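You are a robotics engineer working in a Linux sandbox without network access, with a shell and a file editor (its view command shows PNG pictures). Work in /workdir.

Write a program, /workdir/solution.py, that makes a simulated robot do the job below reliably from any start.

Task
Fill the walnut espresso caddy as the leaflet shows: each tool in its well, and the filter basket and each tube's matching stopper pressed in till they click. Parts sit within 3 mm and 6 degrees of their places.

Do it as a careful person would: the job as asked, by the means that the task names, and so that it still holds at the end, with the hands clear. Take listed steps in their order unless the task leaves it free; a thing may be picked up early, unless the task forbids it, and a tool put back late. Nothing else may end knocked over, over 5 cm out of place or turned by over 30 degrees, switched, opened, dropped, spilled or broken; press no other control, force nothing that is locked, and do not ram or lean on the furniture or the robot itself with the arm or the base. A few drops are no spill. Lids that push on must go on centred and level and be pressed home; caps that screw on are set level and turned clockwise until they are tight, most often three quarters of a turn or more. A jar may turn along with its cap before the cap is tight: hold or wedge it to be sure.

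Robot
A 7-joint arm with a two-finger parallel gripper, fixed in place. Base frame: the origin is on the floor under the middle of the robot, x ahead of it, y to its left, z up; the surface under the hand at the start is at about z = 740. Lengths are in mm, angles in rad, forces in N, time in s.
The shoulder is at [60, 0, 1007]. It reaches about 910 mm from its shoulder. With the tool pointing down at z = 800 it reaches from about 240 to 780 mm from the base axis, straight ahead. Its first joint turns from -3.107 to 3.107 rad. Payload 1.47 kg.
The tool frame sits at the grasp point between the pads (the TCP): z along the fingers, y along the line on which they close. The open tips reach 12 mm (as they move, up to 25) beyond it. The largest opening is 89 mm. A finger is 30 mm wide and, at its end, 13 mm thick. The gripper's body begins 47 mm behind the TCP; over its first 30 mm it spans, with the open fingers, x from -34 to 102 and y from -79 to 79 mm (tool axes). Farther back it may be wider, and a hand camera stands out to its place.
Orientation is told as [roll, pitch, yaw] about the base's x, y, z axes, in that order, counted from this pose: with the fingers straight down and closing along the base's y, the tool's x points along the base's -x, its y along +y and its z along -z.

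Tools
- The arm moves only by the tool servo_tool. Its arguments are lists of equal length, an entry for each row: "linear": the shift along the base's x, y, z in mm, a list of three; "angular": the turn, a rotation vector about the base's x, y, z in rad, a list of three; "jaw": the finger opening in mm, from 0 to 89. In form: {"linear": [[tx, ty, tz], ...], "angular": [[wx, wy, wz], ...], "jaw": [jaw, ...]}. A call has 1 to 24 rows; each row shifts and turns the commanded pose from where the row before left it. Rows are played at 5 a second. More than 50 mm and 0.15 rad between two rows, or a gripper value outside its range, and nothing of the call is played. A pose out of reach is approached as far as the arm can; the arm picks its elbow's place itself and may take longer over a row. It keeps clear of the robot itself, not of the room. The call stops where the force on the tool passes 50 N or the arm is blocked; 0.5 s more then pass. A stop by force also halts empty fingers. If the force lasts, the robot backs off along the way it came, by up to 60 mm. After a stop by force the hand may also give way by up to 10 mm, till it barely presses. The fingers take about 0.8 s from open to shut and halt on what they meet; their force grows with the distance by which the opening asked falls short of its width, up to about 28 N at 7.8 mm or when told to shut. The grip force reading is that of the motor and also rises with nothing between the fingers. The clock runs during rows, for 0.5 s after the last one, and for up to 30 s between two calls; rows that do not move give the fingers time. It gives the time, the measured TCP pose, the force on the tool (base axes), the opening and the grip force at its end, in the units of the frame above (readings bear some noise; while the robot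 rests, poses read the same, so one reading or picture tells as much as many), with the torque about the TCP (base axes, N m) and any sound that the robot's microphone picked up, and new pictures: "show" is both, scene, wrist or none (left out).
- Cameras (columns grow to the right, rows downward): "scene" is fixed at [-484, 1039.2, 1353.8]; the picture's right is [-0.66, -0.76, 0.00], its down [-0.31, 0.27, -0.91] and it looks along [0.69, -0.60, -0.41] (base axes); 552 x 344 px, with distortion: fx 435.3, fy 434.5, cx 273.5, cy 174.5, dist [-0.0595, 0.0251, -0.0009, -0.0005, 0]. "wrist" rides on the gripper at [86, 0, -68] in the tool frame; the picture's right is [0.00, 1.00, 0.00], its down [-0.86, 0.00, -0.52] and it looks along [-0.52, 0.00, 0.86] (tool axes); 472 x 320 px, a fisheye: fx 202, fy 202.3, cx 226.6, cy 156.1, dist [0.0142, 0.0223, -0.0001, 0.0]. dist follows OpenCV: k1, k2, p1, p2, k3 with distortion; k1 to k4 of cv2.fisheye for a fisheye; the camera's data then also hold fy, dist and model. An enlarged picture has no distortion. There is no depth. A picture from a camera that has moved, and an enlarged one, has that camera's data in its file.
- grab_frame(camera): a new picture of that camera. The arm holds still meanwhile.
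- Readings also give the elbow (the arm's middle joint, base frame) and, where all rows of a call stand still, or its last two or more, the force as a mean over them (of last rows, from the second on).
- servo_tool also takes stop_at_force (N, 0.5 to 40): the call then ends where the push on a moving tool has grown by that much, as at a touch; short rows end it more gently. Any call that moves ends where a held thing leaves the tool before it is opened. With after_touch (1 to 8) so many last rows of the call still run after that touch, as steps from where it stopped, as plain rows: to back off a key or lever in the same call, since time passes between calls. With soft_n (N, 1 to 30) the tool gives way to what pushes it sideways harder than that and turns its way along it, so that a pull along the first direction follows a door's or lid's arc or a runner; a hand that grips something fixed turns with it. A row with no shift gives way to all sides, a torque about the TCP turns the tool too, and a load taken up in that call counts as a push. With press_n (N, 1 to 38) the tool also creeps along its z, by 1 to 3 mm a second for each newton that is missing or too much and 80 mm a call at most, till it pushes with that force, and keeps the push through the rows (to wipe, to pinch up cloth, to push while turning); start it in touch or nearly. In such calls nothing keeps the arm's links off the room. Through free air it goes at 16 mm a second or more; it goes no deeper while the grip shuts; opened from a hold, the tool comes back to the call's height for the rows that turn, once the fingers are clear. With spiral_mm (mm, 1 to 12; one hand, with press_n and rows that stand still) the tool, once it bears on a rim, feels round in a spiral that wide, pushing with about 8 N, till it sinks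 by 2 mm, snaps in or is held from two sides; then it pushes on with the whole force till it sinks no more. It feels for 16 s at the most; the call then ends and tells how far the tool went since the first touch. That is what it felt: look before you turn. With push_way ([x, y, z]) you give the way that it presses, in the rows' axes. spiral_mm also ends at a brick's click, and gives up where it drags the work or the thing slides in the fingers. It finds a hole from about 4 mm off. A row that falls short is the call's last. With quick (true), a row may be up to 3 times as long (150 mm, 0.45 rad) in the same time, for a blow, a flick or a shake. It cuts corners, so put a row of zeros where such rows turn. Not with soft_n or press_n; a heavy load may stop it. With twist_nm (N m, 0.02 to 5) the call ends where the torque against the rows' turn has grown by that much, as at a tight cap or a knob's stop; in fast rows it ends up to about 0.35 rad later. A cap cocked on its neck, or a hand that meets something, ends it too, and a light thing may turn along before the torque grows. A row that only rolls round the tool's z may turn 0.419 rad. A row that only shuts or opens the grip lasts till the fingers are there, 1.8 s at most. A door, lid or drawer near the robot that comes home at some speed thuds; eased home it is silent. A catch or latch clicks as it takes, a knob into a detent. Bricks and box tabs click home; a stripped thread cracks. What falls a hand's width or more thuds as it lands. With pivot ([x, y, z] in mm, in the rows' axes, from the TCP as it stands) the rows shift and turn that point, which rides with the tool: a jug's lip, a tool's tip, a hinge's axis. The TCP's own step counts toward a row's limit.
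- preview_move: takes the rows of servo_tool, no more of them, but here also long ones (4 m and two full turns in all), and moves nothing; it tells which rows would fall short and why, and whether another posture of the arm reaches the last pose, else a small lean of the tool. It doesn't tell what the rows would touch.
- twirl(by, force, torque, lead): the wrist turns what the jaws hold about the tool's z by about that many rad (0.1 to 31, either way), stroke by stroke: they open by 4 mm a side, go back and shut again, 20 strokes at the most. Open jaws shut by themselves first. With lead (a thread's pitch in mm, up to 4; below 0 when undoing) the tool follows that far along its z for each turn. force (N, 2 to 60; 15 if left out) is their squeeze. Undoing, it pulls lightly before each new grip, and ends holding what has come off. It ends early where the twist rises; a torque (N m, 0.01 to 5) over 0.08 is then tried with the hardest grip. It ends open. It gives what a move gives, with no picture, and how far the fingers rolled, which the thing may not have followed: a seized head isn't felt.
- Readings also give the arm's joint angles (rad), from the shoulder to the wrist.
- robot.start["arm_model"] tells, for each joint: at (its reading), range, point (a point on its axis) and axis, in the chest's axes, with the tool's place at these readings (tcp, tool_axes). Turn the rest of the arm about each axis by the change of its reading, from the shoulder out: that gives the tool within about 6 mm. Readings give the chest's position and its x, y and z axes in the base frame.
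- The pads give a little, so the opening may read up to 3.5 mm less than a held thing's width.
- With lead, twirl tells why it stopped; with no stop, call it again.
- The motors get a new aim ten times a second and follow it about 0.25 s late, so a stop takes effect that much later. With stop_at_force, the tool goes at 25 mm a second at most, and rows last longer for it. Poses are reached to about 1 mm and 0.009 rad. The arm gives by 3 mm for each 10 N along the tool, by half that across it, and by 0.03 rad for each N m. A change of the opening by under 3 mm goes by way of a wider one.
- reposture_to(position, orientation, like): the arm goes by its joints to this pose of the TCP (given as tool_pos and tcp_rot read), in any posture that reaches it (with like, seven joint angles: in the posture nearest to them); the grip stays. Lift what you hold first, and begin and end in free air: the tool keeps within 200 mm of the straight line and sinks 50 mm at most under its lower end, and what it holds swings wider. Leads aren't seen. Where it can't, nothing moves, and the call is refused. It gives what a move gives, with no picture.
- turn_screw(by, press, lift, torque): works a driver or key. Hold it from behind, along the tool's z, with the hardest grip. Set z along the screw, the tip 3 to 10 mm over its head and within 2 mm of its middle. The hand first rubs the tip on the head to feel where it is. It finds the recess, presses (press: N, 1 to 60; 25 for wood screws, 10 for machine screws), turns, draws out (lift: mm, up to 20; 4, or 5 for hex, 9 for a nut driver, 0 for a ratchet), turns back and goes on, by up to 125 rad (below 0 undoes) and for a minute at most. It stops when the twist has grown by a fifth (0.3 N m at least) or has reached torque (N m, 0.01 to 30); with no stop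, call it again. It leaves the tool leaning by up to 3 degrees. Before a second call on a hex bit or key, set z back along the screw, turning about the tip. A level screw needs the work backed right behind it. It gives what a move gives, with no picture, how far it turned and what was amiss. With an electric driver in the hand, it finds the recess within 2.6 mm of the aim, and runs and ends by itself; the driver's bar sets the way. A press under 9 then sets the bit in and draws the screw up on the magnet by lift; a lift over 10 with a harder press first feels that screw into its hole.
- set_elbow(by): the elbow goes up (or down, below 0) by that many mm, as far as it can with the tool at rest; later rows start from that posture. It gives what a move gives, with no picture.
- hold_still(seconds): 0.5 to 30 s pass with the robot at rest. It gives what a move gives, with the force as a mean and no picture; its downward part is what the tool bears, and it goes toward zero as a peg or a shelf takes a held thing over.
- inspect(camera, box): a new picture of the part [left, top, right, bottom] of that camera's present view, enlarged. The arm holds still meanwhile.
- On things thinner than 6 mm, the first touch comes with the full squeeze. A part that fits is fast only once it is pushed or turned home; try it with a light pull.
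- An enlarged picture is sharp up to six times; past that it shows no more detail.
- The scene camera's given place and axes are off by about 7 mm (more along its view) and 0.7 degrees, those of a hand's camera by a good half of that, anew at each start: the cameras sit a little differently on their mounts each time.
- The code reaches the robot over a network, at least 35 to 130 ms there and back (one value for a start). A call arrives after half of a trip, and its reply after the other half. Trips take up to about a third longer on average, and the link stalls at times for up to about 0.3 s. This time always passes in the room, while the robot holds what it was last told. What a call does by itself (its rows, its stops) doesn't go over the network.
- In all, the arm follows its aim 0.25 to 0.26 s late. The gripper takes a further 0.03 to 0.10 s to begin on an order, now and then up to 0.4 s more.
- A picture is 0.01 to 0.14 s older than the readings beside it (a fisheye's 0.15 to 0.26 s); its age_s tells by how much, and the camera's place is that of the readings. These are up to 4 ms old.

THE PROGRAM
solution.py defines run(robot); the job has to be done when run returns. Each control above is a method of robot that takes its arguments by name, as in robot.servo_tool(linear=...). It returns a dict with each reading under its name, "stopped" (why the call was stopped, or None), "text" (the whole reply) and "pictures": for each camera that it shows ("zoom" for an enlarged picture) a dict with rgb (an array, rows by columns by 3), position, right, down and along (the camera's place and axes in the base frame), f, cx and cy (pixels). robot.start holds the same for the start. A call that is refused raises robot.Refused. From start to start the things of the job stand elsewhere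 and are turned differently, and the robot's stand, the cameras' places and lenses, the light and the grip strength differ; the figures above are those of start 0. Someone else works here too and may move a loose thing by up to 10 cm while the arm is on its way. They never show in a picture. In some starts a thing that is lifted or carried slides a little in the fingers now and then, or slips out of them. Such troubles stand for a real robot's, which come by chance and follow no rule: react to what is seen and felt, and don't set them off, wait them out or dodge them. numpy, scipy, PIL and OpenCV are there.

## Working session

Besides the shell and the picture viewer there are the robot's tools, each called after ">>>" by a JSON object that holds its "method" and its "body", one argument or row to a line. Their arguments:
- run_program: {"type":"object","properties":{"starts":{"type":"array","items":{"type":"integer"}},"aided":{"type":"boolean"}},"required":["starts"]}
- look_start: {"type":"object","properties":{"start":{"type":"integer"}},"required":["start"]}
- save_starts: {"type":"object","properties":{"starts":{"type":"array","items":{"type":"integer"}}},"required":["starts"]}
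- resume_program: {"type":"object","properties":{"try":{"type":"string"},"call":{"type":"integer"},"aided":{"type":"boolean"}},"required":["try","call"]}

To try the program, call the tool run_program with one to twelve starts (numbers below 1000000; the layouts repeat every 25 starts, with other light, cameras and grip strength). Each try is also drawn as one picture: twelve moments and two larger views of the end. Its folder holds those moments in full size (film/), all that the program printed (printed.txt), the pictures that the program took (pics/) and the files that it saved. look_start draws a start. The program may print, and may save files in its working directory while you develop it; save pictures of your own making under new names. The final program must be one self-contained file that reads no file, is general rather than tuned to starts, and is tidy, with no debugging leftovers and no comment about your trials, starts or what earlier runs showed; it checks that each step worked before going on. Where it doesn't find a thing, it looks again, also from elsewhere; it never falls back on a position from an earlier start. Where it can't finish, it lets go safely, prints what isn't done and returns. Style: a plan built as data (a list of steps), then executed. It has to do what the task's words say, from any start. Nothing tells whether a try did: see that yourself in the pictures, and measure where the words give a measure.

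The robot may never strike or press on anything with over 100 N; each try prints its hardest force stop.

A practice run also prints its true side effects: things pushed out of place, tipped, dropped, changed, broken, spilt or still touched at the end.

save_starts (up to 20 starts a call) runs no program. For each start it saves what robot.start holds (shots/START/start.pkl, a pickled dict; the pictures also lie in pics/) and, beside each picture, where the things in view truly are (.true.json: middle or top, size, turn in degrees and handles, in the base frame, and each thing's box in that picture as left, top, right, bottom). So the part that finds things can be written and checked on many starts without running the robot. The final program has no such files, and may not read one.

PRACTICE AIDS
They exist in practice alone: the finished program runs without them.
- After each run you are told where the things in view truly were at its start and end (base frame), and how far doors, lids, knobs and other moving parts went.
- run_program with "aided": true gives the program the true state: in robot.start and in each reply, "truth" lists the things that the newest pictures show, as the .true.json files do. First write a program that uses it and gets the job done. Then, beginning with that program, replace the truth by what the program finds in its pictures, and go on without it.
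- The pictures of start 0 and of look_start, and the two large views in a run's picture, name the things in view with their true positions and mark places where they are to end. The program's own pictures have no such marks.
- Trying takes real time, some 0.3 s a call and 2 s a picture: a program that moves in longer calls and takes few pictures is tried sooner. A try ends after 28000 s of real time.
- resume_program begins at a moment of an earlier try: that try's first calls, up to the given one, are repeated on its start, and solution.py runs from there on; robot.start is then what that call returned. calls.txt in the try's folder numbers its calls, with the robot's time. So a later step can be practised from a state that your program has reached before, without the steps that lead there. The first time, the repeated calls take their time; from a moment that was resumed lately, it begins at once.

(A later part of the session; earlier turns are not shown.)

```bash
cd /workdir; cat src/h_arm.py src/g_fit.py src/i_room.py
```

```text
# ---------------------------------------------------------------------------------------------------- the arm

DOWNWARD = np.diag([-1.0, 1.0, -1.0])
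JAW_OPEN = 89
GIVE = np.array([0.15, 0.15, 0.3])  # mm for each N


class Trouble(Exception):
    """A step did not go as planned."""


class Blocked(Trouble):
    """There is no room for the hand at a part."""


class Refusal(Trouble):
    """The robot would not take a call."""


class Chain:
    """The arm's kinematics. It works on stacks of postures, and favours those with the elbow up."""

    def __init__(self, start):
        model, chest = start["arm_model"], pose(start["chest position"], np.transpose(start["chest axes"]))
        self.reference, self.limits = np.array(model["at"]), np.array(model["range"])
        self.points, self.axes = apply(chest, model["point"]), unit(model["axis"]) @ chest[:3, :3].T
        self.tool = chest @ pose(model["tcp"], np.transpose(model["tool_axes"]))
        self.shoulder = self.points[1]

    def forward(self, joints):
        """The tool's poses, and a point on each joint's axis with its direction."""
        frames, points, axes = np.tile(np.eye(4), (len(joints), 1, 1)), [], []
        for point, axis, by in zip(self.points, self.axes, (joints - self.reference).T):
            points.append(frames[:, :3, :3] @ point + frames[:, :3, 3])
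            axes.append(frames[:, :3, :3] @ axis)
            turns = Rotation.from_rotvec(np.outer(by, axis)).as_matrix()
            frames = frames @ poses(point - turns @ point, turns)
        return frames @ self.tool, np.stack(points, 1), np.stack(axes, 1)

    def solve(self, tools):
        """The postures for a stack of tool poses, and how awkward each is: infinite where it is out of reach."""
        bearing = np.arctan2(*(tools[:, 1::-1, 3] - self.shoulder[1::-1]).T)
        roll = np.arctan2(tools[:, 1, 0] + tools[:, 0, 1], tools[:, 0, 0] - tools[:, 1, 1])
        joints = np.tile([0, 0.2, 0, 1.7, 0, 1.3, 0], (len(tools), 1))
        joints[:, 0], joints[:, 6] = bearing, bearing - roll
        for care in [1] * 8 + [0] * 5:
            reached, points, axes = self.forward(joints)
            turn = Rotation.from_matrix(tools[:, :3, :3] @ reached[:, :3, :3].swapaxes(1, 2)).as_rotvec()
            error = np.c_[(tools - reached)[:, :3, 3] / 300, turn]
            rates = np.concatenate([np.cross(axes, reached[:, None, :3, 3] - points) / 300, axes], 2)
            unroll = care * np.array([0, 0, 0.02, 0, 0.002, 0, 0])
            pull = rates @ error[..., None] - (unroll * joints)[..., None]
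            step = np.linalg.solve(rates @ rates.swapaxes(1, 2) + np.diag(unroll + 2e-4), pull)[..., 0]
            joints += step / np.maximum(abs(step).max(1, keepdims=True) / 0.5, 1)
        joints[:, 6] = (joints[:, 6] + np.pi) % (2 * np.pi) - np.pi
        room = np.minimum(joints - self.limits[:, 0], self.limits[:, 1] - joints).min(1)
        agility = np.linalg.svd(rates, compute_uv=False)[:, -1]
        fine = (abs(error).max(1) < 1e-3) & (room > 0.08) & (agility > 0.09) & (joints[:, 3] > 0.5)
        rolled, flat_wrist = np.square(joints[:, [2, 4]]) @ (0.5, 0.05), 2 * np.clip(0.35 - joints[:, 5], 0, 0.5)
        cramped = 15 * np.maximum(-0.5 - joints[:, 1], 0)
        return joints, np.where(fine, (0.1 / agility) ** 2 + 0.1 / room + rolled + flat_wrist + cramped, np.inf)

    def forearm(self, joints):
        """Frames at the wrist's middle and some way up the forearm, for a stack of postures."""
        _, points, axes = self.forward(joints)
        return [poses(points[:, 5] - back * axes[:, 4], np.tile(np.eye(3), (len(joints), 1, 1))) for back in (0, 90)]


class Arm:
    """The robot's controls. It keeps the tool's measured pose, and the aim: the pose that the tool was last told."""

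    def __init__(self, robot):
        self.robot, self.chain = robot, Chain(robot.start)
        self.camera = Camera(robot.start["pictures"]["wrist"])
        self.sounds, self.still = "", False
        self.note(robot.start)
        self.aim, self.jaw = self.tool, self.opening

    def note(self, reply):
        self.tool = pose(reply["tool_pos"], Rotation.from_euler("xyz", reply["tcp_rot"]).as_matrix() @ DOWNWARD)
        self.joints, self.opening = np.array(reply["joint angles"]), reply["grip_width"]
        self.force, self.stopped = np.array(reply.get("mean force", reply["wrist_force"])), reply["stopped"]
        self.sounds += str(reply.get("heard", ""))

    def call(self, control, **arguments):
        try:
            self.note(getattr(self.robot, control)(**arguments))
        except self.robot.Refused as refusal:
            raise Refusal(f"the robot refused: {refusal}") from refusal
        self.still = control == "hold_still"

    def rest(self):
        if not self.still:
            self.call("hold_still", seconds=0.5)

    def rows(self, count, shift=(0, 0, 0), turn=(0, 0, 0), **options):
        self.call("servo_tool", linear=[list(map(float, shift))] * count, angular=[list(map(float, turn))] * count,
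                  jaw=[float(self.jaw)] * count, **options)

    def grip(self, opening):
        self.jaw = min(opening, JAW_OPEN)
        self.rows(1)

    def slide(self, goal, step=30, **options):
        """Moves straight toward a pose. Tells whether it got there without a stop."""
        shift, turn = difference(self.aim, goal)
        count = int(np.clip(np.ceil(max(np.linalg.norm(shift) / step, np.linalg.norm(turn) / 0.1)), 1, 24))
        self.rows(count, shift / count, turn / count, **options)
        self.aim = goal
        if self.stopped:
            left = np.dot(goal[:3, 3] - self.tool[:3, 3], unit(shift))
            share = left / max(np.linalg.norm(shift), abs(left), 1e-6)
            self.aim = shifted(turned(goal, -turn * share, goal[:3, 3]), -unit(shift) * left)
        return not self.stopped

    def move(self, goal, step=30, **options):
        """Moves straight to a pose through free air. A stop for a thing that has left the fingers is passed over."""
        for _ in range(2):
            if self.slide(goal, step, **options) or "left the tool" not in self.stopped:
                break
        if self.stopped:
            raise Trouble(self.stopped)

    def swing(self, goal, joints, splits=3):
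        """Goes to a pose by turning all joints evenly. A refused way is taken in halves, and at last by rows."""
        position, orientation = goal[:3, 3], Rotation.from_matrix(goal[:3, :3] @ DOWNWARD).as_euler("xyz")
        try:
            self.call("reposture_to", position=position.tolist(), orientation=orientation.tolist(), like=joints.tolist())
        except Refusal:
            if not splits:
                return self.move(goal, 20)
            halfway = (self.joints + joints) / 2
            self.swing(self.chain.forward(halfway[None])[0][0], halfway, splits - 1)
            return self.swing(goal, joints, splits - 1)
        self.aim = self.tool if self.stopped else goal
        if self.stopped:
            raise Trouble(self.stopped)

    def feel_in(self, force):
        """Feels in a spiral for the hole under the held part, pushes it in, and takes the load off again."""
        self.rows(6, press_n=force, spiral_mm=3.5, push_way=(-UP).tolist())
        self.rest()
        self.aim = shifted(self.tool, -self.force * GIVE)
        self.slide(self.tool)

    def look(self, target, radius):
        """An enlarged picture of a ball about the target."""
        self.rest()
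        reply = self.robot.inspect(camera="wrist", box=self.camera.box(self.tool, target, radius))
        return View(reply["pictures"]["zoom"], self.tool, self.opening, self.camera)


def fit_edges(views, shape, T, reaches, hidden=None, slack=(2, 2, 2, 0.08, 0.08, 0.08, 0.15), axes=np.eye(3), way=None):
    """Fits a part's edges. Gives its pose and their support; with a way, that of the edges which lie across it.

    Slack tells how freely the part shifts along and turns about the axes, and how much thicker or thinner than
    its shape it may look, which must not pass for a change of distance.
    """
    stiffness, strayed, support = 1 / np.square(slack), np.zeros(7), 0.0
    for reach in reaches:
        middle, rows = apply(T, shape.middle), []
        for view in views:
            points, tangents = shape.outline(T, view.eye)
            keep = view.shows(points, 8)
            if hidden:
                keep &= ~hidden(view.eye, points)
            if keep.sum() < 8:
                continue
            points = points[keep]
            normals, offsets, strength, pixel = view.edge_profiles(points, tangents[keep], reach)
            outward = unit(np.cross(np.cross(T[:3, 2], points - T[:3, 3]), T[:3, 2]))
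            jacobian = np.c_[normals @ axes, np.cross(points - middle, normals) @ axes, (normals * outward).sum(1)]
            rows.append((jacobian, *edge_peaks(offsets, strength), np.full(len(normals), pixel)))
        if not rows:
            return T, 0.0
        jacobian, *peaks = map(np.concatenate, zip(*rows))
        step, explained = solve_edges(jacobian, *peaks, reach / 5, stiffness, strayed)
        T = shifted(turned(T, axes @ step[3:6], middle), axes @ step[:3])
        strayed[:6] += step[:6]
        support = np.average(explained, weights=None if way is None else (jacobian[:, :3] @ axes.T @ way) ** 2 + 0.01)
    return T, support


def resting(shape, caddy, tried):
    """A stack of poses, each lowered or raised till the part touches the ground."""
    points = apply(tried, np.vstack([shape.hull, shape.points[::4]]))
    return shifted(tried, np.outer((ground(caddy, points) - points[..., 2]).max(1), UP))


def attitudes(shape):
    """Rotations that sample the ways in which a part may rest."""
    if shape.round:
        return euler("xyz", [(0, tilt, heading) for tilt in (0, 20, 40, 60, 78, 95, 120, 160, 180) for heading in
                             np.linspace(0, 360, 1 + int(23 * np.sin(np.radians(tilt))), endpoint=False)])
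    return euler("xyz", [(roll, -5, heading) for roll in (0, 180) for heading in range(0, 360, 8)])


SURE, LIKELY, FAINT = 0.55, 0.35, 0.23  # merits of sightings


@dataclass
class Sighting:
    """A part's pose, how well its colours and edges there agree with the pictures, and the share of it under ground."""
    pose: np.ndarray
    colour: float
    edges: float
    sunk: float

    @property
    def merit(self):
        return self.edges + 0.5 * min(self.colour, 0.5) - self.sunk - 0.05 * (self.pose[2, 2] < -0.5)


def judge(evidence, shape, T, reaches, hidden):
    """Fits a part's edges from a rough pose, in the sharpest views of it."""
    middle = apply(T, shape.middle)
    views = sorted((view for view in evidence.views if view.frames(middle, 15)),
                   key=lambda view: np.linalg.norm(middle - view.eye) / view.focal)[:4]
    T, edges = fit_edges(views, shape, T, reaches, hidden)
    points = apply(T, shape.points)
    floor, top = ground(evidence.caddy, points), evidence.caddy[2, 3]
    total, area = evidence.score(shape, T[None], 5000, (points[:, 2] > top) | (floor < top + BOARD_TOP + 1))
    return Sighting(T, total[0] / (area[0] + 1e-6), edges * len(views) / max(len(views), len(evidence.views[:2])),
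                    np.mean(points[:, 2] < floor - 4))


def ranked(sightings):
    return sorted(sightings, key=lambda sighting: -sighting.merit)


def search(evidence, shape, region, places, seeds, hints, hidden):
    """Sightings of a part in a region, best first. It tries the hints, so many places, and so many attitudes at each."""
    caddy, turns, rough = evidence.caddy, attitudes(shape), []
    pointing, turning = (turns[:, :, 2], (0.15, 0.15, 0.15)) if shape.round else (turns[:, :, 0], (0.04, 0.04, 0.12))
    for place in evidence.peaks(shape, region, places):
        tried = resting(shape, caddy, poses(place - turns @ shape.patch, turns))
        total = evidence.score(shape, tried)[0] - 1e9 * (turns[:, 2, 2] < -0.7)
        if shape.round:
            total[0] = np.inf
        for _ in range(seeds):
            best = total.argmax()
            total[pointing @ pointing[best] > 0.7] = -np.inf
            rough.append(evidence.climb(shape, tried[best], 3 + shape.reach / 8, turning,
                                        lambda nearby: resting(shape, caddy, nearby)))
    rough = distinct(shape, [T for T, colour, _ in sorted(rough, key=lambda found: -found[2]) if colour > -0.2], 5)
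    reaches = (5, 3, 2) if shape.round else (9, 6, 4, 2)
    sightings = [judge(evidence, shape, T, reaches, hidden) for T in [*hints, *rough[:max(places, seeds)]]]
    for change in look_alikes(shape) if sightings else ():
        sightings.append(judge(evidence, shape, ranked(sightings)[0].pose @ change, reaches, hidden))
    return ranked(sightings)


def look_alikes(shape):
    """Changes of a part's pose that leave it looking much the same: reversals, and shifts along its length."""
    over, length = (np.pi, 0, 0), UP if shape.round else np.array([1.0, 0, 0])
    return [turned(np.eye(4), over if shape.round else UP * np.pi, shape.patch), turned(np.eye(4), over, shape.middle),
            pose(8 * length), pose(-8 * length)]


def gap(shape, A, B):
    """How far apart two poses of a part are, at the worst of its ends."""
    ends = np.array([(0, 0, 0), (0, 0, shape.height)] if shape.round else shape.hull)
    return np.linalg.norm(apply(A, ends) - apply(B, ends), axis=1).max()


def distinct(shape, tried, spacing):
    """The poses, without those that lie close to an earlier one."""
    kept = []
    for T in tried:
        if all(gap(shape, T, other) > spacing for other in kept):
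            kept.append(T)
    return kept


def steadied(shape, T):
    """A fitted pose, set exactly upright if it nearly is."""
    if not shape.round or angle(T[:3, 2], UP) > 0.07:
        return T
    return turned(T, np.cross(T[:3, 2], UP), apply(T, shape.middle))


def fit_held(view, part, hold, hidden):
    """The pose of a part between the fingers, and its support. It is as it was held unless it clearly slid or swung."""
    across = view.tool[:3, 1]
    level = unit(np.cross(across, UP))
    axes = np.c_[level, across, np.cross(level, across)]
    expected, pads = view.tool @ inverse(hold), apply(view.tool, UP * (fingertip(part.width) - 8))
    best = (-np.inf, expected, 0.0)
    for swings, slides, play, doubt in (([0], range(0, 31, 3), 0.012, 0), (np.arange(-1.5, 1.6, 0.1), (0, 5, 10), 0.04, 0.2)):
        for swing, slide in product(swings, slides):
            T = shifted(turned(expected, across * swing, pads), -axes[:, 2] * slide)
            slack = (0.5 + 0.05 * slide, 0.25, 1, 0.007, play, 0.007, 0.4)
            T, support = fit_edges([view], part.shape, T, (2.5, 1.5, 1.2), hidden, slack, axes, axes[:, 2])
            best = max(best, (support - doubt - min(0.02 * slide, 0.15), T, support), key=lambda found: found[0])
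        if best[2] > LIKELY:
            break
    _, T, support = best
    aside, _, rise = (apply(T, part.shape.middle) - apply(expected, part.shape.middle)) @ axes
    if abs(aside) > 1.8 or abs(difference(expected, T)[1] @ across) > 0.045:
        return T, support
    return shifted(expected, axes[:, 2] * rise * (abs(rise) > 2)), support


def find_scenery(views, caddy):
    """The leaflet and the cloth, which stand behind the board, each with its pose if it is seen."""
    evidence, found = Evidence(views, caddy, [caddy_block(caddy)]), []
    for shape, headings in ((LEAFLET, np.arange(-0.5, 0.51, 0.05)), (CLOTH, [0])):
        tried = np.array([caddy @ pose((x, y, TABLE_TOP), UP * heading) for heading in headings
                          for x in range(-450, 451, 45) for y in range(230, 460, 8)])
        T, colour, _ = evidence.climb(shape, tried[evidence.score(shape, tried)[0].argmax()], 15, (0, 0, 0.06))
        if shape is LEAFLET:
            T = fit_edges(views, shape, T, (12, 8, 4), slack=(8, 8, 1e-3, 1e-5, 1e-5, 0.04, 0.15))[0]
        if colour > -0.2:
            found.append((shape, T))
            evidence.explain([apply(T, shape.hull)])
    return found


# ---------------------------------------------------------------------------------------------------- the room to move in

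def box_points(boxes, pitch):
    """Points all over the faces of boxes."""
    points = []
    for box in boxes:
        ticks = [np.linspace(low, high, 2 + int((high - low) / pitch)) for low, high in box]
        grid = np.array(np.meshgrid(*ticks)).reshape(3, -1).T
        points.append(grid[(grid[..., None] == np.array(box)).any((1, 2))])
    return np.vstack(points)


def hand_points(*openings):
    fingers = [box_points(finger_boxes(min(opening, JAW_OPEN)), 11) for opening in openings]
    return np.vstack([*fingers, box_points(HAND_BOXES[:-1], 15), box_points(HAND_BOXES[-1:], 33)])


def post(x, y, radius, top):
    return ring(radius, top, 20) + (x, y, 0)


# The board with its rings, brush holder and cradle, and the caddy with its pins, in the caddy's frame.
FIXTURES = [box_corners([(middle - half, middle + half) for middle, half in zip(BOARD_MIDDLE, BOARD_HALF)]
                        + [(TABLE_TOP, BOARD_TOP)]),
            *[post(x, 167, 19, BOARD_TOP + 13) for x in (-125, -65, -5)], post(55, 167, 14, BOARD_TOP + 21),
            box_corners([(228, 240), (53, 91), (BOARD_TOP, BOARD_TOP + 14)]),
            caddy_block(np.eye(4)), post(20, -19, 3, 16), post(20, -51, 3, 16)]


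class Relief:
    """Height maps of all that stands on the table, widened by each of several margins."""
    MARGINS = (1, 3, 6, 10, 16, 25)
    CORNER, SIZE = np.array([-750, -600, 0]), (1500, 1200)

    def __init__(self, caddy, slabs):
        self.frame = caddy @ pose(self.CORNER)
        self.maps = np.full((len(self.MARGINS), *self.SIZE[::-1]), TABLE_TOP, np.float32)
        local = [apply(inverse(self.frame), slab) for slab in slabs] + [slab - self.CORNER for slab in FIXTURES]
        for slab in sorted(local, key=lambda points: points[:, 2].max()):
            hull, top = cv2.convexHull(np.round(slab[:, :2] * 4).astype(np.int32)), float(slab[:, 2].max())
            for heights, margin in zip(self.maps, self.MARGINS):
                cv2.fillConvexPoly(heights, hull, top, shift=2)
                cv2.polylines(heights, [hull], True, top, 2 * margin - 1, shift=2)

    def gaps(self, frames, points, maps=slice(None)):
        """For each map and frame: how high the lowest of the frame's points is over the map."""
        local = (inverse(self.frame) @ frames)[:, :3].astype(np.float32)
        x, y, z = (local[..., :3] @ np.float32(points).T + local[..., 3:]).swapaxes(0, 1)
        column, row = (np.clip(v + 0.5, 0, size - 1).astype(np.int32) for v, size in zip((x, y), self.SIZE))
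        cell = row * self.SIZE[0] + column
        return np.array([(z - heights.ravel()[cell]).min(1) for heights in self.maps[maps]])

    def tightness(self, tools, points):
        """How tight a place each pose is for these points of the tool: infinite where they would touch."""
        gaps = self.gaps(tools, points)
        sideways = np.take(self.MARGINS, (gaps[1:] > 0).sum(0))
        return np.where(gaps[0] > 1.4, 4 / sideways + 1.5 / np.maximum(gaps[0], 1.4), np.inf)

    def hides(self, eye, points):
        """Which points cannot be seen from the eye."""
        path = points[:, None] + unit(eye - points)[:, None] * np.arange(1.5, 130, 3)[:, None]
        x, y, z = np.moveaxis(apply(inverse(self.frame), path), -1, 0)
        column, row = (np.clip(v + 0.5, 0, size - 1).astype(int) for v, size in zip((x, y), self.SIZE))
        return (z < self.maps[0, row, column] - 0.5).any(1)

    def free_spots(self, shoulder, radius, count):
        """The roomiest places on the board, favouring those at an easy distance from the shoulder."""
        room = cv2.distanceTransform(np.uint8(abs(self.maps[0] - BOARD_TOP) < 0.1), cv2.DIST_L2, 5)
        rows, columns = np.nonzero(room > radius)
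        spots = apply(self.frame, np.c_[columns, rows, np.full(len(rows), BOARD_TOP)])
        merit = np.minimum(room[rows, columns], radius + 45) - 0.2 * abs(np.hypot(*(spots - shoulder).T[:2]) - 440)
        for _ in range(count):
            if np.isfinite(merit).any():
                spot = spots[merit.argmax()]
                merit[np.linalg.norm(spots - spot, axis=1) < 70] = -np.inf
                yield spot
```

```bash
cd /workdir; cat src/c_view.py src/e_shape.py src/f_colour.py
```

```text
# ---------------------------------------------------------------------------------------------------- pictures

class View:
    """An enlarged, undistorted picture of the hand camera, and the tool's pose and opening when it was taken."""

    def __init__(self, picture, tool, opening, camera):
        self.focal = picture["f"]
        self.centre = np.array([picture["cx"], picture["cy"]]) - 0.5
        self.size = np.array(picture["rgb"].shape[1::-1])
        self.tool, self.opening, self.camera = tool, opening, camera
        self.smooth = cv2.GaussianBlur(picture["rgb"].astype(np.float32), (0, 0), 0.9)
        self.free = self.free_of_hand()

    @property
    def pose(self):
        return self.tool @ self.camera.mount

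    @property
    def eye(self):
        return self.pose[:3, 3]

    @property
    def matrix(self):
        lens = np.array([[self.focal, 0, self.centre[0], 0], [0, self.focal, self.centre[1], 0], [0, 0, 1, 0]])
        return lens @ inverse(self.pose)

    def project(self, points):
        matrix = self.matrix
        x, y, depth = matrix[:, :3] @ points.reshape(-1, 3).T + matrix[:, 3:]
        at = np.where(depth > 1, [x, y] / np.maximum(depth, 1), -1e4)
        return at.T.reshape(*points.shape[:-1], 2)

    def hull_mask(self, solids):
        """The pixels covered by convex solids, each given by its corner points."""
        mask = np.zeros(self.size[::-1], np.uint8)
        for corners in solids:
            depth = (corners - self.eye) @ self.pose[:3, 2] - 15
            ahead, behind = corners[depth > 0], corners[depth <= 0]
            share = depth[depth > 0, None] / (depth[depth > 0, None] - depth[depth <= 0])
            cut = ahead[:, None] + share[..., None] * (behind - ahead[:, None])
            if len(ahead):
                hull = cv2.convexHull(self.project(np.vstack([ahead, *cut])).astype(np.float32))
                cv2.fillConvexPoly(mask, np.round(hull).astype(np.int32), 1)
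        return mask > 0

    def mask(self, corners):
        """Marks the pixels of a convex solid, and a fringe round them, as of no use."""
        self.free &= cv2.dilate(np.uint8(self.hull_mask([corners])), np.ones((9, 9), np.uint8)) == 0

    def free_of_hand(self):
        boxes = finger_boxes(self.opening) + HAND_BOXES[:3]
        return ~self.hull_mask([apply(self.tool, box_corners(box, 1.2)) for box in boxes])

    def sample(self, image, points, outside=0):
        """The image's values where the points (rows by columns by 3) appear."""
        at = self.project(points).astype(np.float32)
        return cv2.remap(image, at[..., 0], at[..., 1], cv2.INTER_LINEAR, borderValue=(outside,) * 4)

    def frames(self, points, margin):
        column, row = np.moveaxis(self.project(points), -1, 0)
        return (np.minimum(column, row) >= margin) & (column < self.size[0] - margin) & (row < self.size[1] - margin)

    def shows(self, points, margin=3):
        """Which points lie in the picture and clear of the fingers."""
        inside = self.frames(points, margin)
        column, row = np.moveaxis(self.project(points), -1, 0).astype(int) * inside
        return inside & self.free[row, column]

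    def edge_profiles(self, points, tangents, reach):
        """Looks across outline points for edges: the normals, the offsets tried and the edge strength at each."""
        rays = points - self.eye
        pixel = np.median(np.linalg.norm(rays, axis=1)) / self.focal
        step = max(0.5 * pixel, reach / 20)
        count = int(np.ceil(reach / step)) + 3
        offsets = np.arange(-count, count + 1) * step
        normals = unit(np.cross(rays, tangents))
        across = points[:, None] + normals[:, None] * offsets[:, None]
        colour = sum(self.sample(self.smooth, across + k * step * tangents[:, None]) for k in (-4, -2, 0, 2, 4)) / 5
        change = colour[:, 4:] - colour[:, :-4]
        mean = (colour[:, 4:] + colour[:, :-4]) / 2 + 12
        shade = (change * unit(mean)).sum(-1)
        hue = np.maximum((change ** 2).sum(-1) - shade ** 2, 0)
        strength = np.sqrt(shade ** 2 + 9 * hue) / np.linalg.norm(mean, axis=-1)
        return normals, offsets[2:-2], strength * self.shows(across[:, 2:-2], 6), pixel


def edge_peaks(offsets, strength, count=4):
    """The offsets and weights of the strongest edges in each profile."""
    left, middle, right = strength[:, :-2], strength[:, 1:-1], strength[:, 2:]
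    peaks = np.where((middle > left) & (middle >= right) & (left > 0) & (right > 0), middle, 0)
    exact = offsets[1:-1] + (offsets[1] - offsets[0]) * (right - left) / (2 * np.maximum(2 * middle - left - right, 1e-9))
    best = np.argsort(-peaks, axis=1)[:, :count]
    peaks = np.take_along_axis(peaks, best, 1)
    weight = peaks ** 2 / (peaks ** 2 + 0.06 ** 2) * np.sqrt(peaks / (peaks[:, :1] + 1e-9))
    return np.where(peaks > 0, np.take_along_axis(exact, best, 1), 0), weight


def solve_edges(jacobian, offsets, weights, scale, blur, stiffness, strayed=0.0):
    """The step that brings most outline points onto an edge, and the share of each point that it explains.

    Springs of the given stiffness pull back toward the start, from which the pose has already strayed by so much.
    """
    step = np.zeros(jacobian.shape[1])
    for spread in blur * np.array([2, 2, 1.5, 1.5, 1, 1, 1, 1]):
        sigma = np.maximum(spread, 0.6 * scale)[:, None]
        match = weights * np.exp(-0.5 * ((offsets - (jacobian @ step)[:, None]) / sigma) ** 2)
        share = match / (match.sum(1, keepdims=True) + 0.25) / sigma ** 2
        normal = jacobian.T @ (jacobian * share.sum(1)[:, None]) + np.diag(stiffness)
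        step = np.linalg.solve(normal, jacobian.T @ (share * offsets).sum(1) - stiffness * strayed)
    return step, match.max(1)


class Camera:
    """The hand camera: its lens, and its mount, which is refined by calibration."""

    def __init__(self, picture):
        self.lens = picture
        lean = np.arctan2(0.52, 0.854)
        axes = [[0, 1, 0], [-np.cos(lean), 0, -np.sin(lean)], [-np.sin(lean), 0, np.cos(lean)]]
        self.mount = pose((86, 0, -68), np.transpose(axes))
        self.white = np.ones(3, np.float32)

    def box(self, tool, target, radius):
        """The box of the fisheye picture that holds a ball about the target."""
        local = apply(inverse(tool @ self.mount), target)
        off_axis = np.arctan2(np.hypot(*local[:2]), local[2])
        bent = off_axis * (1 + sum(k * off_axis ** (2 * i + 2) for i, k in enumerate(self.lens["dist"][:4])))
        middle = unit(local[:2]) * bent * self.lens["f"] + (self.lens["cx"], self.lens["cy"])
        half = max(np.arctan2(radius, np.linalg.norm(local)) * self.lens["f"], 36)
        size = np.array(self.lens["rgb"].shape[1::-1])
        middle = np.clip(middle, 20, size - 20)
        return [int(v) for v in np.r_[np.maximum(middle - half, 0), np.minimum(middle + half, size)]]


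# ---------------------------------------------------------------------------------------------------- the parts

class Body:
    """A solid of revolution about the z of its frame. The profile lists (radius, height, material up to the next)."""

    def __init__(self, profile, marks=(), frame=np.eye(4)):
        self.frame = frame
        self.corners = np.array([(0, profile[0][1])] + [p[:2] for p in profile[1:]], float)
        self.materials = [p[2] for p in profile[:-1]]
        self.steps = np.diff(self.corners, axis=0)
        bends = [angle(a, b) > 0.5 for a, b in zip(self.steps, self.steps[1:])]
        self.circles = list(marks) + [tuple(corner) for corner, bend, below, above in zip(
            self.corners[1:], bends, self.materials, self.materials[1:]) if bend or below != above]

    def stations(self, pitch):
        """Evenly spaced places on the profile: radius, height, direction, length and material."""
        for corner, step, material in zip(self.corners, self.steps, self.materials):
            count = int(np.ceil(np.linalg.norm(step) / pitch))
            for k in range(count):
                yield *(corner + step * (k + 0.5) / count), unit(step), np.linalg.norm(step) / count, material

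    def skin(self, pitch):
        """Points on the surface, their normals scaled by the area that each stands for, and their materials."""
        points, normals, materials = [], [], []
        for radius, height, (outward, upward), length, material in self.stations(pitch):
            count = max(int(2 * np.pi * radius / pitch), 3)
            points.append(ring(radius, height, count))
            normals.append(ring(upward, -outward, count) * length * 2 * np.pi * radius / count)
            materials += [material] * count
        return apply(self.frame, np.vstack(points)), np.vstack(normals) @ self.frame[:3, :3].T, materials

    def outline(self, eye, pitch):
        """Points and tangents of the circles, and of the limbs that are seen from the eye."""
        eye = apply(inverse(self.frame), eye)
        points = [ring(radius, height, int(2 * np.pi * radius / pitch)) for radius, height in self.circles]
        tangents = [unit(np.cross(UP, circle)) for circle in points]
        for radius, height, (outward, upward), _, _ in self.stations(pitch):
            grazing = (radius * upward + outward * (eye[2] - height)) / (upward * np.hypot(*eye[:2]) + 1e-9)
            if abs(grazing) < 0.9:
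                around = np.arctan2(eye[1], eye[0]) + np.arccos(grazing) * np.array([-1, 1])
                radial = np.c_[np.cos(around), np.sin(around), [0, 0]]
                points.append(radial * radius + UP * height)
                tangents.append(radial * outward + UP * upward)
        return apply(self.frame, np.vstack(points)), np.vstack(tangents) @ self.frame[:3, :3].T

    def slabs(self):
        """The solid cut into short lengths, each given by the points of its two end circles."""
        radii, heights = self.corners[1:-1].T
        cuts = np.linspace(heights[0], heights[-1], 2 + int(np.ptp(heights) / 12))
        for low, high in zip(cuts, cuts[1:]):
            radius = np.interp(np.linspace(low, high, 12), heights, radii).max()
            yield apply(self.frame, np.vstack([ring(radius, low, 20), ring(radius, high, 20)]))

    def holds(self, points, margin):
        """Which points lie deeper in the solid than the margin."""
        local = (points - self.frame[:3, 3]) @ self.frame[:3, :3]
        radii, heights = self.corners[1:-1].T
        inside = (local[..., 2] > heights[0] + margin) & (local[..., 2] < heights[-1] - margin)
        return inside & (np.hypot(local[..., 0], local[..., 1]) < np.interp(local[..., 2], heights, radii) - margin)


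class Shape:
    """A part's form and the materials that give it away. Its frame lies in the middle of its foot, with z upward."""

    def __init__(self, telltale, *bodies):
        self.telltale, self.bodies, self.round = telltale.split(), bodies, len(bodies) == 1
        self.radius, self.height = bodies[0].corners.max(0)
        skins = [body.skin(np.clip(self.radius / 3.5, 4, 7)) for body in bodies]
        self.points, self.normals, self.materials = map(np.concatenate, zip(*skins))
        self.hull = np.vstack([apply(body.frame, ring(*corner, 16)) for body in bodies for corner in body.corners[1:-1]])
        self.slabs = [slab for body in bodies for slab in body.slabs()]
        self.middle = (self.hull.min(0) + self.hull.max(0)) / 2
        self.reach = np.linalg.norm(self.hull - self.middle, axis=1).max()
        patch = self.points[np.isin(self.materials, self.telltale)]
        self.patch, self.patch_radius = patch.mean(0), np.sort(np.ptp(patch, axis=0))[1] / 2

    def contains(self, T, point):
        return any(body.holds(apply(inverse(T), point), -2) for body in self.bodies)

    def hides(self, T, eye, points, margin=0.25):
        """Which points the part, at the pose T, hides from the eye."""
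        eye, points = apply(inverse(T), eye), apply(inverse(T), points)
        rays = unit(eye - points)
        start = np.maximum(((self.middle - points) * rays).sum(1) - self.reach, 0)
        path = points[:, None] + rays[:, None] * (start[:, None] + np.arange(1, 2 * self.reach, 1.5))[..., None]
        return np.any([body.holds(path, margin).any(1) for body in self.bodies], axis=0)

    def outline(self, T, eye):
        """Points and tangents of the edges that the part, at the pose T, shows to the eye."""
        outlines = [body.outline(apply(inverse(T), eye), min(self.radius / 5, 2.5)) for body in self.bodies]
        points, tangents = map(np.vstack, zip(*outlines))
        points, tangents = apply(T, points), tangents @ T[:3, :3].T
        seen = ~self.hides(T, eye, points)
        return points[seen], tangents[seen]


def tube(colour):
    return Shape(colour, Body([(0, 0, "beans"), (12, 0, "beans"), (12.5, 1.2, "beans"), (12.5, 52, colour),
                               (12.5, 74, "glass"), (12.5, 85, "glass"), (0, 85)], marks=[(10.8, 85)]))


def stopper(colour):
    corners = (0, 0), (8.8, 0), (10.6, 1.5), (10.6, 9), (13.5, 9), (13.5, 19.6), (12, 21), (0, 21)
    return Shape(colour, Body([(*corner, colour) for corner in corners]))


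COLOURS = ("red", "teal", "yellow")
SHAPES = {
    **{f"{colour} tube": tube(colour) for colour in COLOURS},
    **{f"{colour} stopper": stopper(colour) for colour in COLOURS},
    "brush": Shape("beech", Body([
        (0, 0, "beech"), (6.5, 0, "beech"), (7, 2, "beech"), (7, 68.7, "chrome"), (6.3, 71, "chrome"),
        (6.3, 85.5, "bristles"), (6.6, 107, "bristles"), (0, 107)])),
    "cup": Shape("black hollow", Body([
        (0, 0, "black"), (26, 0, "black"), (26.5, 1.2, "black"), (26.5, 58, "hollow"), (0, 58)], marks=[(25.2, 58)])),
    "glass": Shape("glass", Body([
        (0, 0, "glass"), (20.5, 0, "glass"), (21, 1.2, "glass"), (21, 56, "glass"), (0, 56)],
        marks=[(21.1, 26), (21.1, 42)])),
    "tamper": Shape("walnut", Body([
        (0, 0, "chrome"), (24.8, 0, "chrome"), (25.5, 1.5, "chrome"), (25.5, 7.5, "steel"), (12.8, 9, "walnut"),
        (9.7, 20, "walnut"), (9.7, 35, "walnut"), (15.8, 53, "walnut"), (16.8, 60, "walnut"), (16.4, 64, "walnut"),
        (15.2, 67.5, "walnut"), (13.3, 70.5, "walnut"), (10.8, 73, "walnut"), (0, 73)], marks=[(24, 9)])),
    "leveller": Shape("copper", Body([
        (0, 0, "chrome"), (27.5, 0, "chrome"), (28.5, 2.5, "chrome"), (28.5, 14, "copper"), (28.2, 31, "copper"),
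        (27.1, 34, "copper"), (0, 34)])),
    "basket": Shape("steel", Body([
        (0, 0, "chrome"), (25, 0, "chrome"), (26.5, 2, "chrome"), (26.5, 25, "chrome"), (29.5, 25, "chrome"),
        (29.5, 26, "steel"), (0, 26)], marks=[(25.8, 26)])),
    "portafilter": Shape(
        "black",
        Body([(0, 0, "chrome"), (29, 0, "chrome"), (30.5, 2, "chrome"), (30.5, 32, "chrome"), (0, 32)], marks=[(27.2, 32)]),
        Body([(0, 30, "chrome"), (5, 30, "chrome"), (5, 52, "black"), (7.6, 52, "black"), (11.3, 55, "black"),
              (11.3, 135.5, "black"), (10, 137, "black"), (0, 137)], frame=pose((0, 0, 23), (0, -np.pi / 2, 0)))),
}
CLOTH = Shape("paper", Body([(0, 0, "paper"), (85, 0, "paper"), (60, 60, "paper"), (25, 130, "paper"), (0, 130)]))


class Sheet:
    """The leaflet's face. Its frame lies in the middle of its lower edge, with y toward its back."""
    half_width, length, lean = 210, 297, 0.47
    slope = np.array([0, np.sin(lean), np.cos(lean)])
    middle, reach = np.zeros(3), 210

    def __init__(self):
        edge, _ = self.outline(np.eye(4), None)
        inward = np.where(edge[:, 2:] > 0, np.outer(-np.sign(edge[:, 0]), (1, 0, 0)), self.slope)
        self.points = np.vstack([edge + 6 * inward, edge - 8 * inward])
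        self.normals = np.tile(np.cross((1, 0, 0), self.slope), (len(self.points), 1))
        self.materials = np.repeat(["paper", "table"], len(edge))
        self.hull = self.at(*np.array([(-1, 1, -1, 1), (0, 0, 1, 1)]) * [[self.half_width], [self.length]])
        self.slabs = [self.slope * up + box_corners([(-213, 213), (-2, 60), (0, 6)]) for up in range(0, self.length, 6)]

    def at(self, across, up):
        return np.outer(across, (1, 0, 0)) + np.outer(up, self.slope)

    def outline(self, T, _eye):
        across, up = np.arange(-200, 201, 8), np.arange(5, 150, 8)
        points = np.vstack([self.at(across, 0 * across)] + [self.at(0 * up + side * self.half_width, up) for side in (-1, 1)])
        tangents = np.array([(1, 0, 0)] * len(across) + [self.slope] * 2 * len(up))
        return apply(T, points), tangents @ T[:3, :3].T


LEAFLET = Sheet()


# ---------------------------------------------------------------------------------------------------- finding the parts

# Mean, spread and correlations of log(red / green), log(blue / green) and log(brightness), relative to the board.
MATERIALS = {
    "board": ((0.00, 0.00, -0.01), (0.02, 0.03, 0.18), (-0.4, -0.4, 0.3)),
    "table": ((0.09, -0.10, -0.37), (0.03, 0.07, 0.18), (-0.8, -0.4, 0.4)),
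    "red": ((0.70, 0.12, -0.70), (0.20, 0.11, 0.37), (0.0, -0.3, 0.7)),
    "teal": ((-0.68, 0.21, -0.54), (0.20, 0.08, 0.32), (-0.6, -0.2, 0.7)),
    "yellow": ((0.11, -0.77, -0.36), (0.05, 0.25, 0.36), (-0.6, -0.7, 0.5)),
    "beans": ((-0.14, 0.15, -0.67), (0.04, 0.05, 0.25), (-0.6, -0.2, 0.4)),
    "glass": ((-0.16, 0.12, -0.31), (0.05, 0.06, 0.20), (-0.6, 0.1, -0.1)),
    "black": ((-0.05, 0.11, -1.20), (0.06, 0.11, 0.32), (-0.8, -0.3, 0.3)),
    "hollow": ((-0.05, 0.09, -1.85), (0.06, 0.10, 0.55), (-0.7, -0.3, 0.3)),
    "walnut": ((0.16, -0.01, -1.03), (0.07, 0.11, 0.32), (-0.8, -0.5, 0.6)),
    "copper": ((0.53, -0.53, -0.75), (0.09, 0.20, 0.45), (-0.8, -0.7, 0.7)),
    "steel": ((-0.14, 0.27, -0.27), (0.03, 0.04, 0.40), (-0.3, -0.2, 0.5)),
    "beech": ((0.16, -0.24, -0.51), (0.04, 0.08, 0.25), (-0.8, -0.5, 0.6)),
    "bristles": ((0.04, -0.09, -0.58), (0.03, 0.06, 0.27), (-0.7, -0.6, 0.7)),
    "paper": ((-0.10, 0.18, 0.15), (0.025, 0.05, 0.22), (-0.6, -0.3, 0.3)),
}
LAYERS = {material: index for index, material in enumerate(MATERIALS)}


def board_colour(views, caddy):
    grid = plane_grid(shifted(caddy @ pose((*BOARD_MIDDLE, 0)), UP * BOARD_TOP), *np.subtract(BOARD_HALF, 10), 8)
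    bare = ground(caddy, grid) < caddy[2, 3] + BOARD_TOP + 1
    return np.median(np.vstack([view.sample(view.smooth, grid)[view.shows(grid) & bare] for view in views]), axis=0)


def likeness(view):
    """For each material and pixel: from 1 where it looks like that material to -1 where it looks like another."""
    red, green, blue = cv2.split(np.log(view.smooth * np.float32(150 / view.camera.white) + 10))
    colour = np.reshape([red - green, blue - green, (red + green + blue) / 3 - np.float32(np.log(160))], (3, -1))
    density = []
    for mean, spread, (a, b, c) in MATERIALS.values():
        root = np.linalg.cholesky(np.outer(spread, spread) * [[1, a, b], [a, 1, c], [b, c, 1]]).astype(np.float32)
        distance = np.square(np.linalg.inv(root) @ (colour - np.float32(mean)[:, None])).sum(0)
        density.append(1 / np.square(np.square(1 + distance / 5)) / np.diag(root).prod())
    density = np.reshape(density, (-1, *red.shape))
    rivals = density[:2].sum(0) + 0.1 * (density.sum(0) - density) + 0.05
    return (density - rivals) / (density + rivals) * view.free


class Evidence:
    """What some views say about the materials at any place. A match counts for little where no wood lies behind it."""
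    SCALE = 127

    def __init__(self, views, caddy, clutter=()):
        self.views, self.caddy, self.layers = views, caddy, []
        table = apply(caddy, box_corners([(-650, 520), (TABLE_FRONT, 520), (TABLE_TOP, TABLE_TOP)]))
        for view in views:
            trust = np.where(view.hull_mask([table]) & ~view.hull_mask(clutter), 1, 0.25).astype(np.float32)
            layers = likeness(view) * self.SCALE
            self.layers.append(np.minimum(layers, layers * trust).astype(np.int8))

    def explain(self, solids):
        """Lets the pixels of these solids no longer speak for anything else."""
        for view, layers in zip(self.views, self.layers):
            covered = view.hull_mask(solids)
            layers[:, covered] = np.minimum(layers[:, covered], 0)

    def peaks(self, shape, region, count):
        """The places in the region (x and y ranges about the caddy) most like the part's telltale patch."""
        (left, right), (front, back) = region
        x, y, z = np.meshgrid(np.arange(left, right, 5), np.arange(front, back, 5), np.arange(TABLE_TOP + 11, 65, 10))
        grid = apply(self.caddy, np.stack([x, y, z], -1).reshape(len(x), -1, 3)).astype(np.float32)
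        total, seen = 0, 0.7
        for view, layers in zip(self.views, self.layers):
            blur = max(int(1.5 * shape.patch_radius * view.focal / (view.eye[2] - self.caddy[2, 3])), 1)
            layer = layers[[LAYERS[material] for material in shape.telltale]].max(0, initial=0) / np.float32(self.SCALE)
            values = view.sample(np.sqrt(cv2.blur(layer, (blur, blur)) + 1e-4) * view.free, grid)
            total, seen = total + values, seen + (values != 0)
        score, grid, found = (total / seen).ravel(), grid.reshape(-1, 3), []
        while len(found) < count and score.max() > 0.1:
            found.append(grid[score.argmax()])
            score[np.hypot(*(grid - found[-1]).T[:2]) < 2 * shape.patch_radius + 8] = -1
        return found

    def score(self, shape, tried, count=240, exposed=True):
        """For a stack of poses: the evidence summed over the part's exposed area in all views, and that area."""
        pick = np.flatnonzero((shape.materials != "chrome") & exposed)
        pick = pick[::1 + len(pick) // count]
        layer = np.array([LAYERS[material] for material in shape.materials[pick]], int)
        points = np.c_[shape.points[pick], np.ones(len(pick))].T.astype(np.float32)
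        middles = apply(tried, [shape.middle])[:, 0]
        total, area = np.zeros(len(tried)), np.zeros(len(tried))
        for view, layers in zip(self.views, self.layers):
            if not view.frames(middles, -60 - shape.reach).any():
                continue
            x, y, depth = ((view.matrix @ tried).astype(np.float32) @ points).swapaxes(0, 1)
            column, row = ((v / np.maximum(depth, 1) + 0.5).astype(np.int32) for v in (x, y))
            inside = (column > 0) & (column < view.size[0]) & (row > 0) & (row < view.size[1]) & (depth > 1)
            pixel = (row * view.size[0] + column) * inside
            toward = np.einsum("ni,nij->nj", unit(view.eye - middles), tried[:, :3, :3])
            facing = np.maximum(toward @ shape.normals[pick].T, 0) * inside
            total += (layers.ravel()[pixel + layer * view.free.size] * facing).sum(1)
            area += (view.free.ravel()[pixel] * facing).sum(1)
        return total / self.SCALE, area

    def climb(self, shape, T, spread, turning, rest=lambda tried: tried, rounds=9):
        """Improves a pose by trying random neighbours, ever closer. Gives it with its mean and total evidence."""
        random = np.random.default_rng(0)
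        for scale in 0.75 ** np.arange(rounds):
            steps = random.normal(size=(50, 6)) * scale * np.r_[spread, spread, 0, turning]
            steps[0] = 0
            turns = Rotation.from_rotvec(steps[:, 3:]).as_matrix() @ T[:3, :3]
            tried = rest(poses(apply(T, shape.middle) + steps[:, :3] - turns @ shape.middle, turns))
            total, area = self.score(shape, tried)
            T = tried[total.argmax()]
        return T, total.max() / (area[total.argmax()] + 1e-6), total.max()
```

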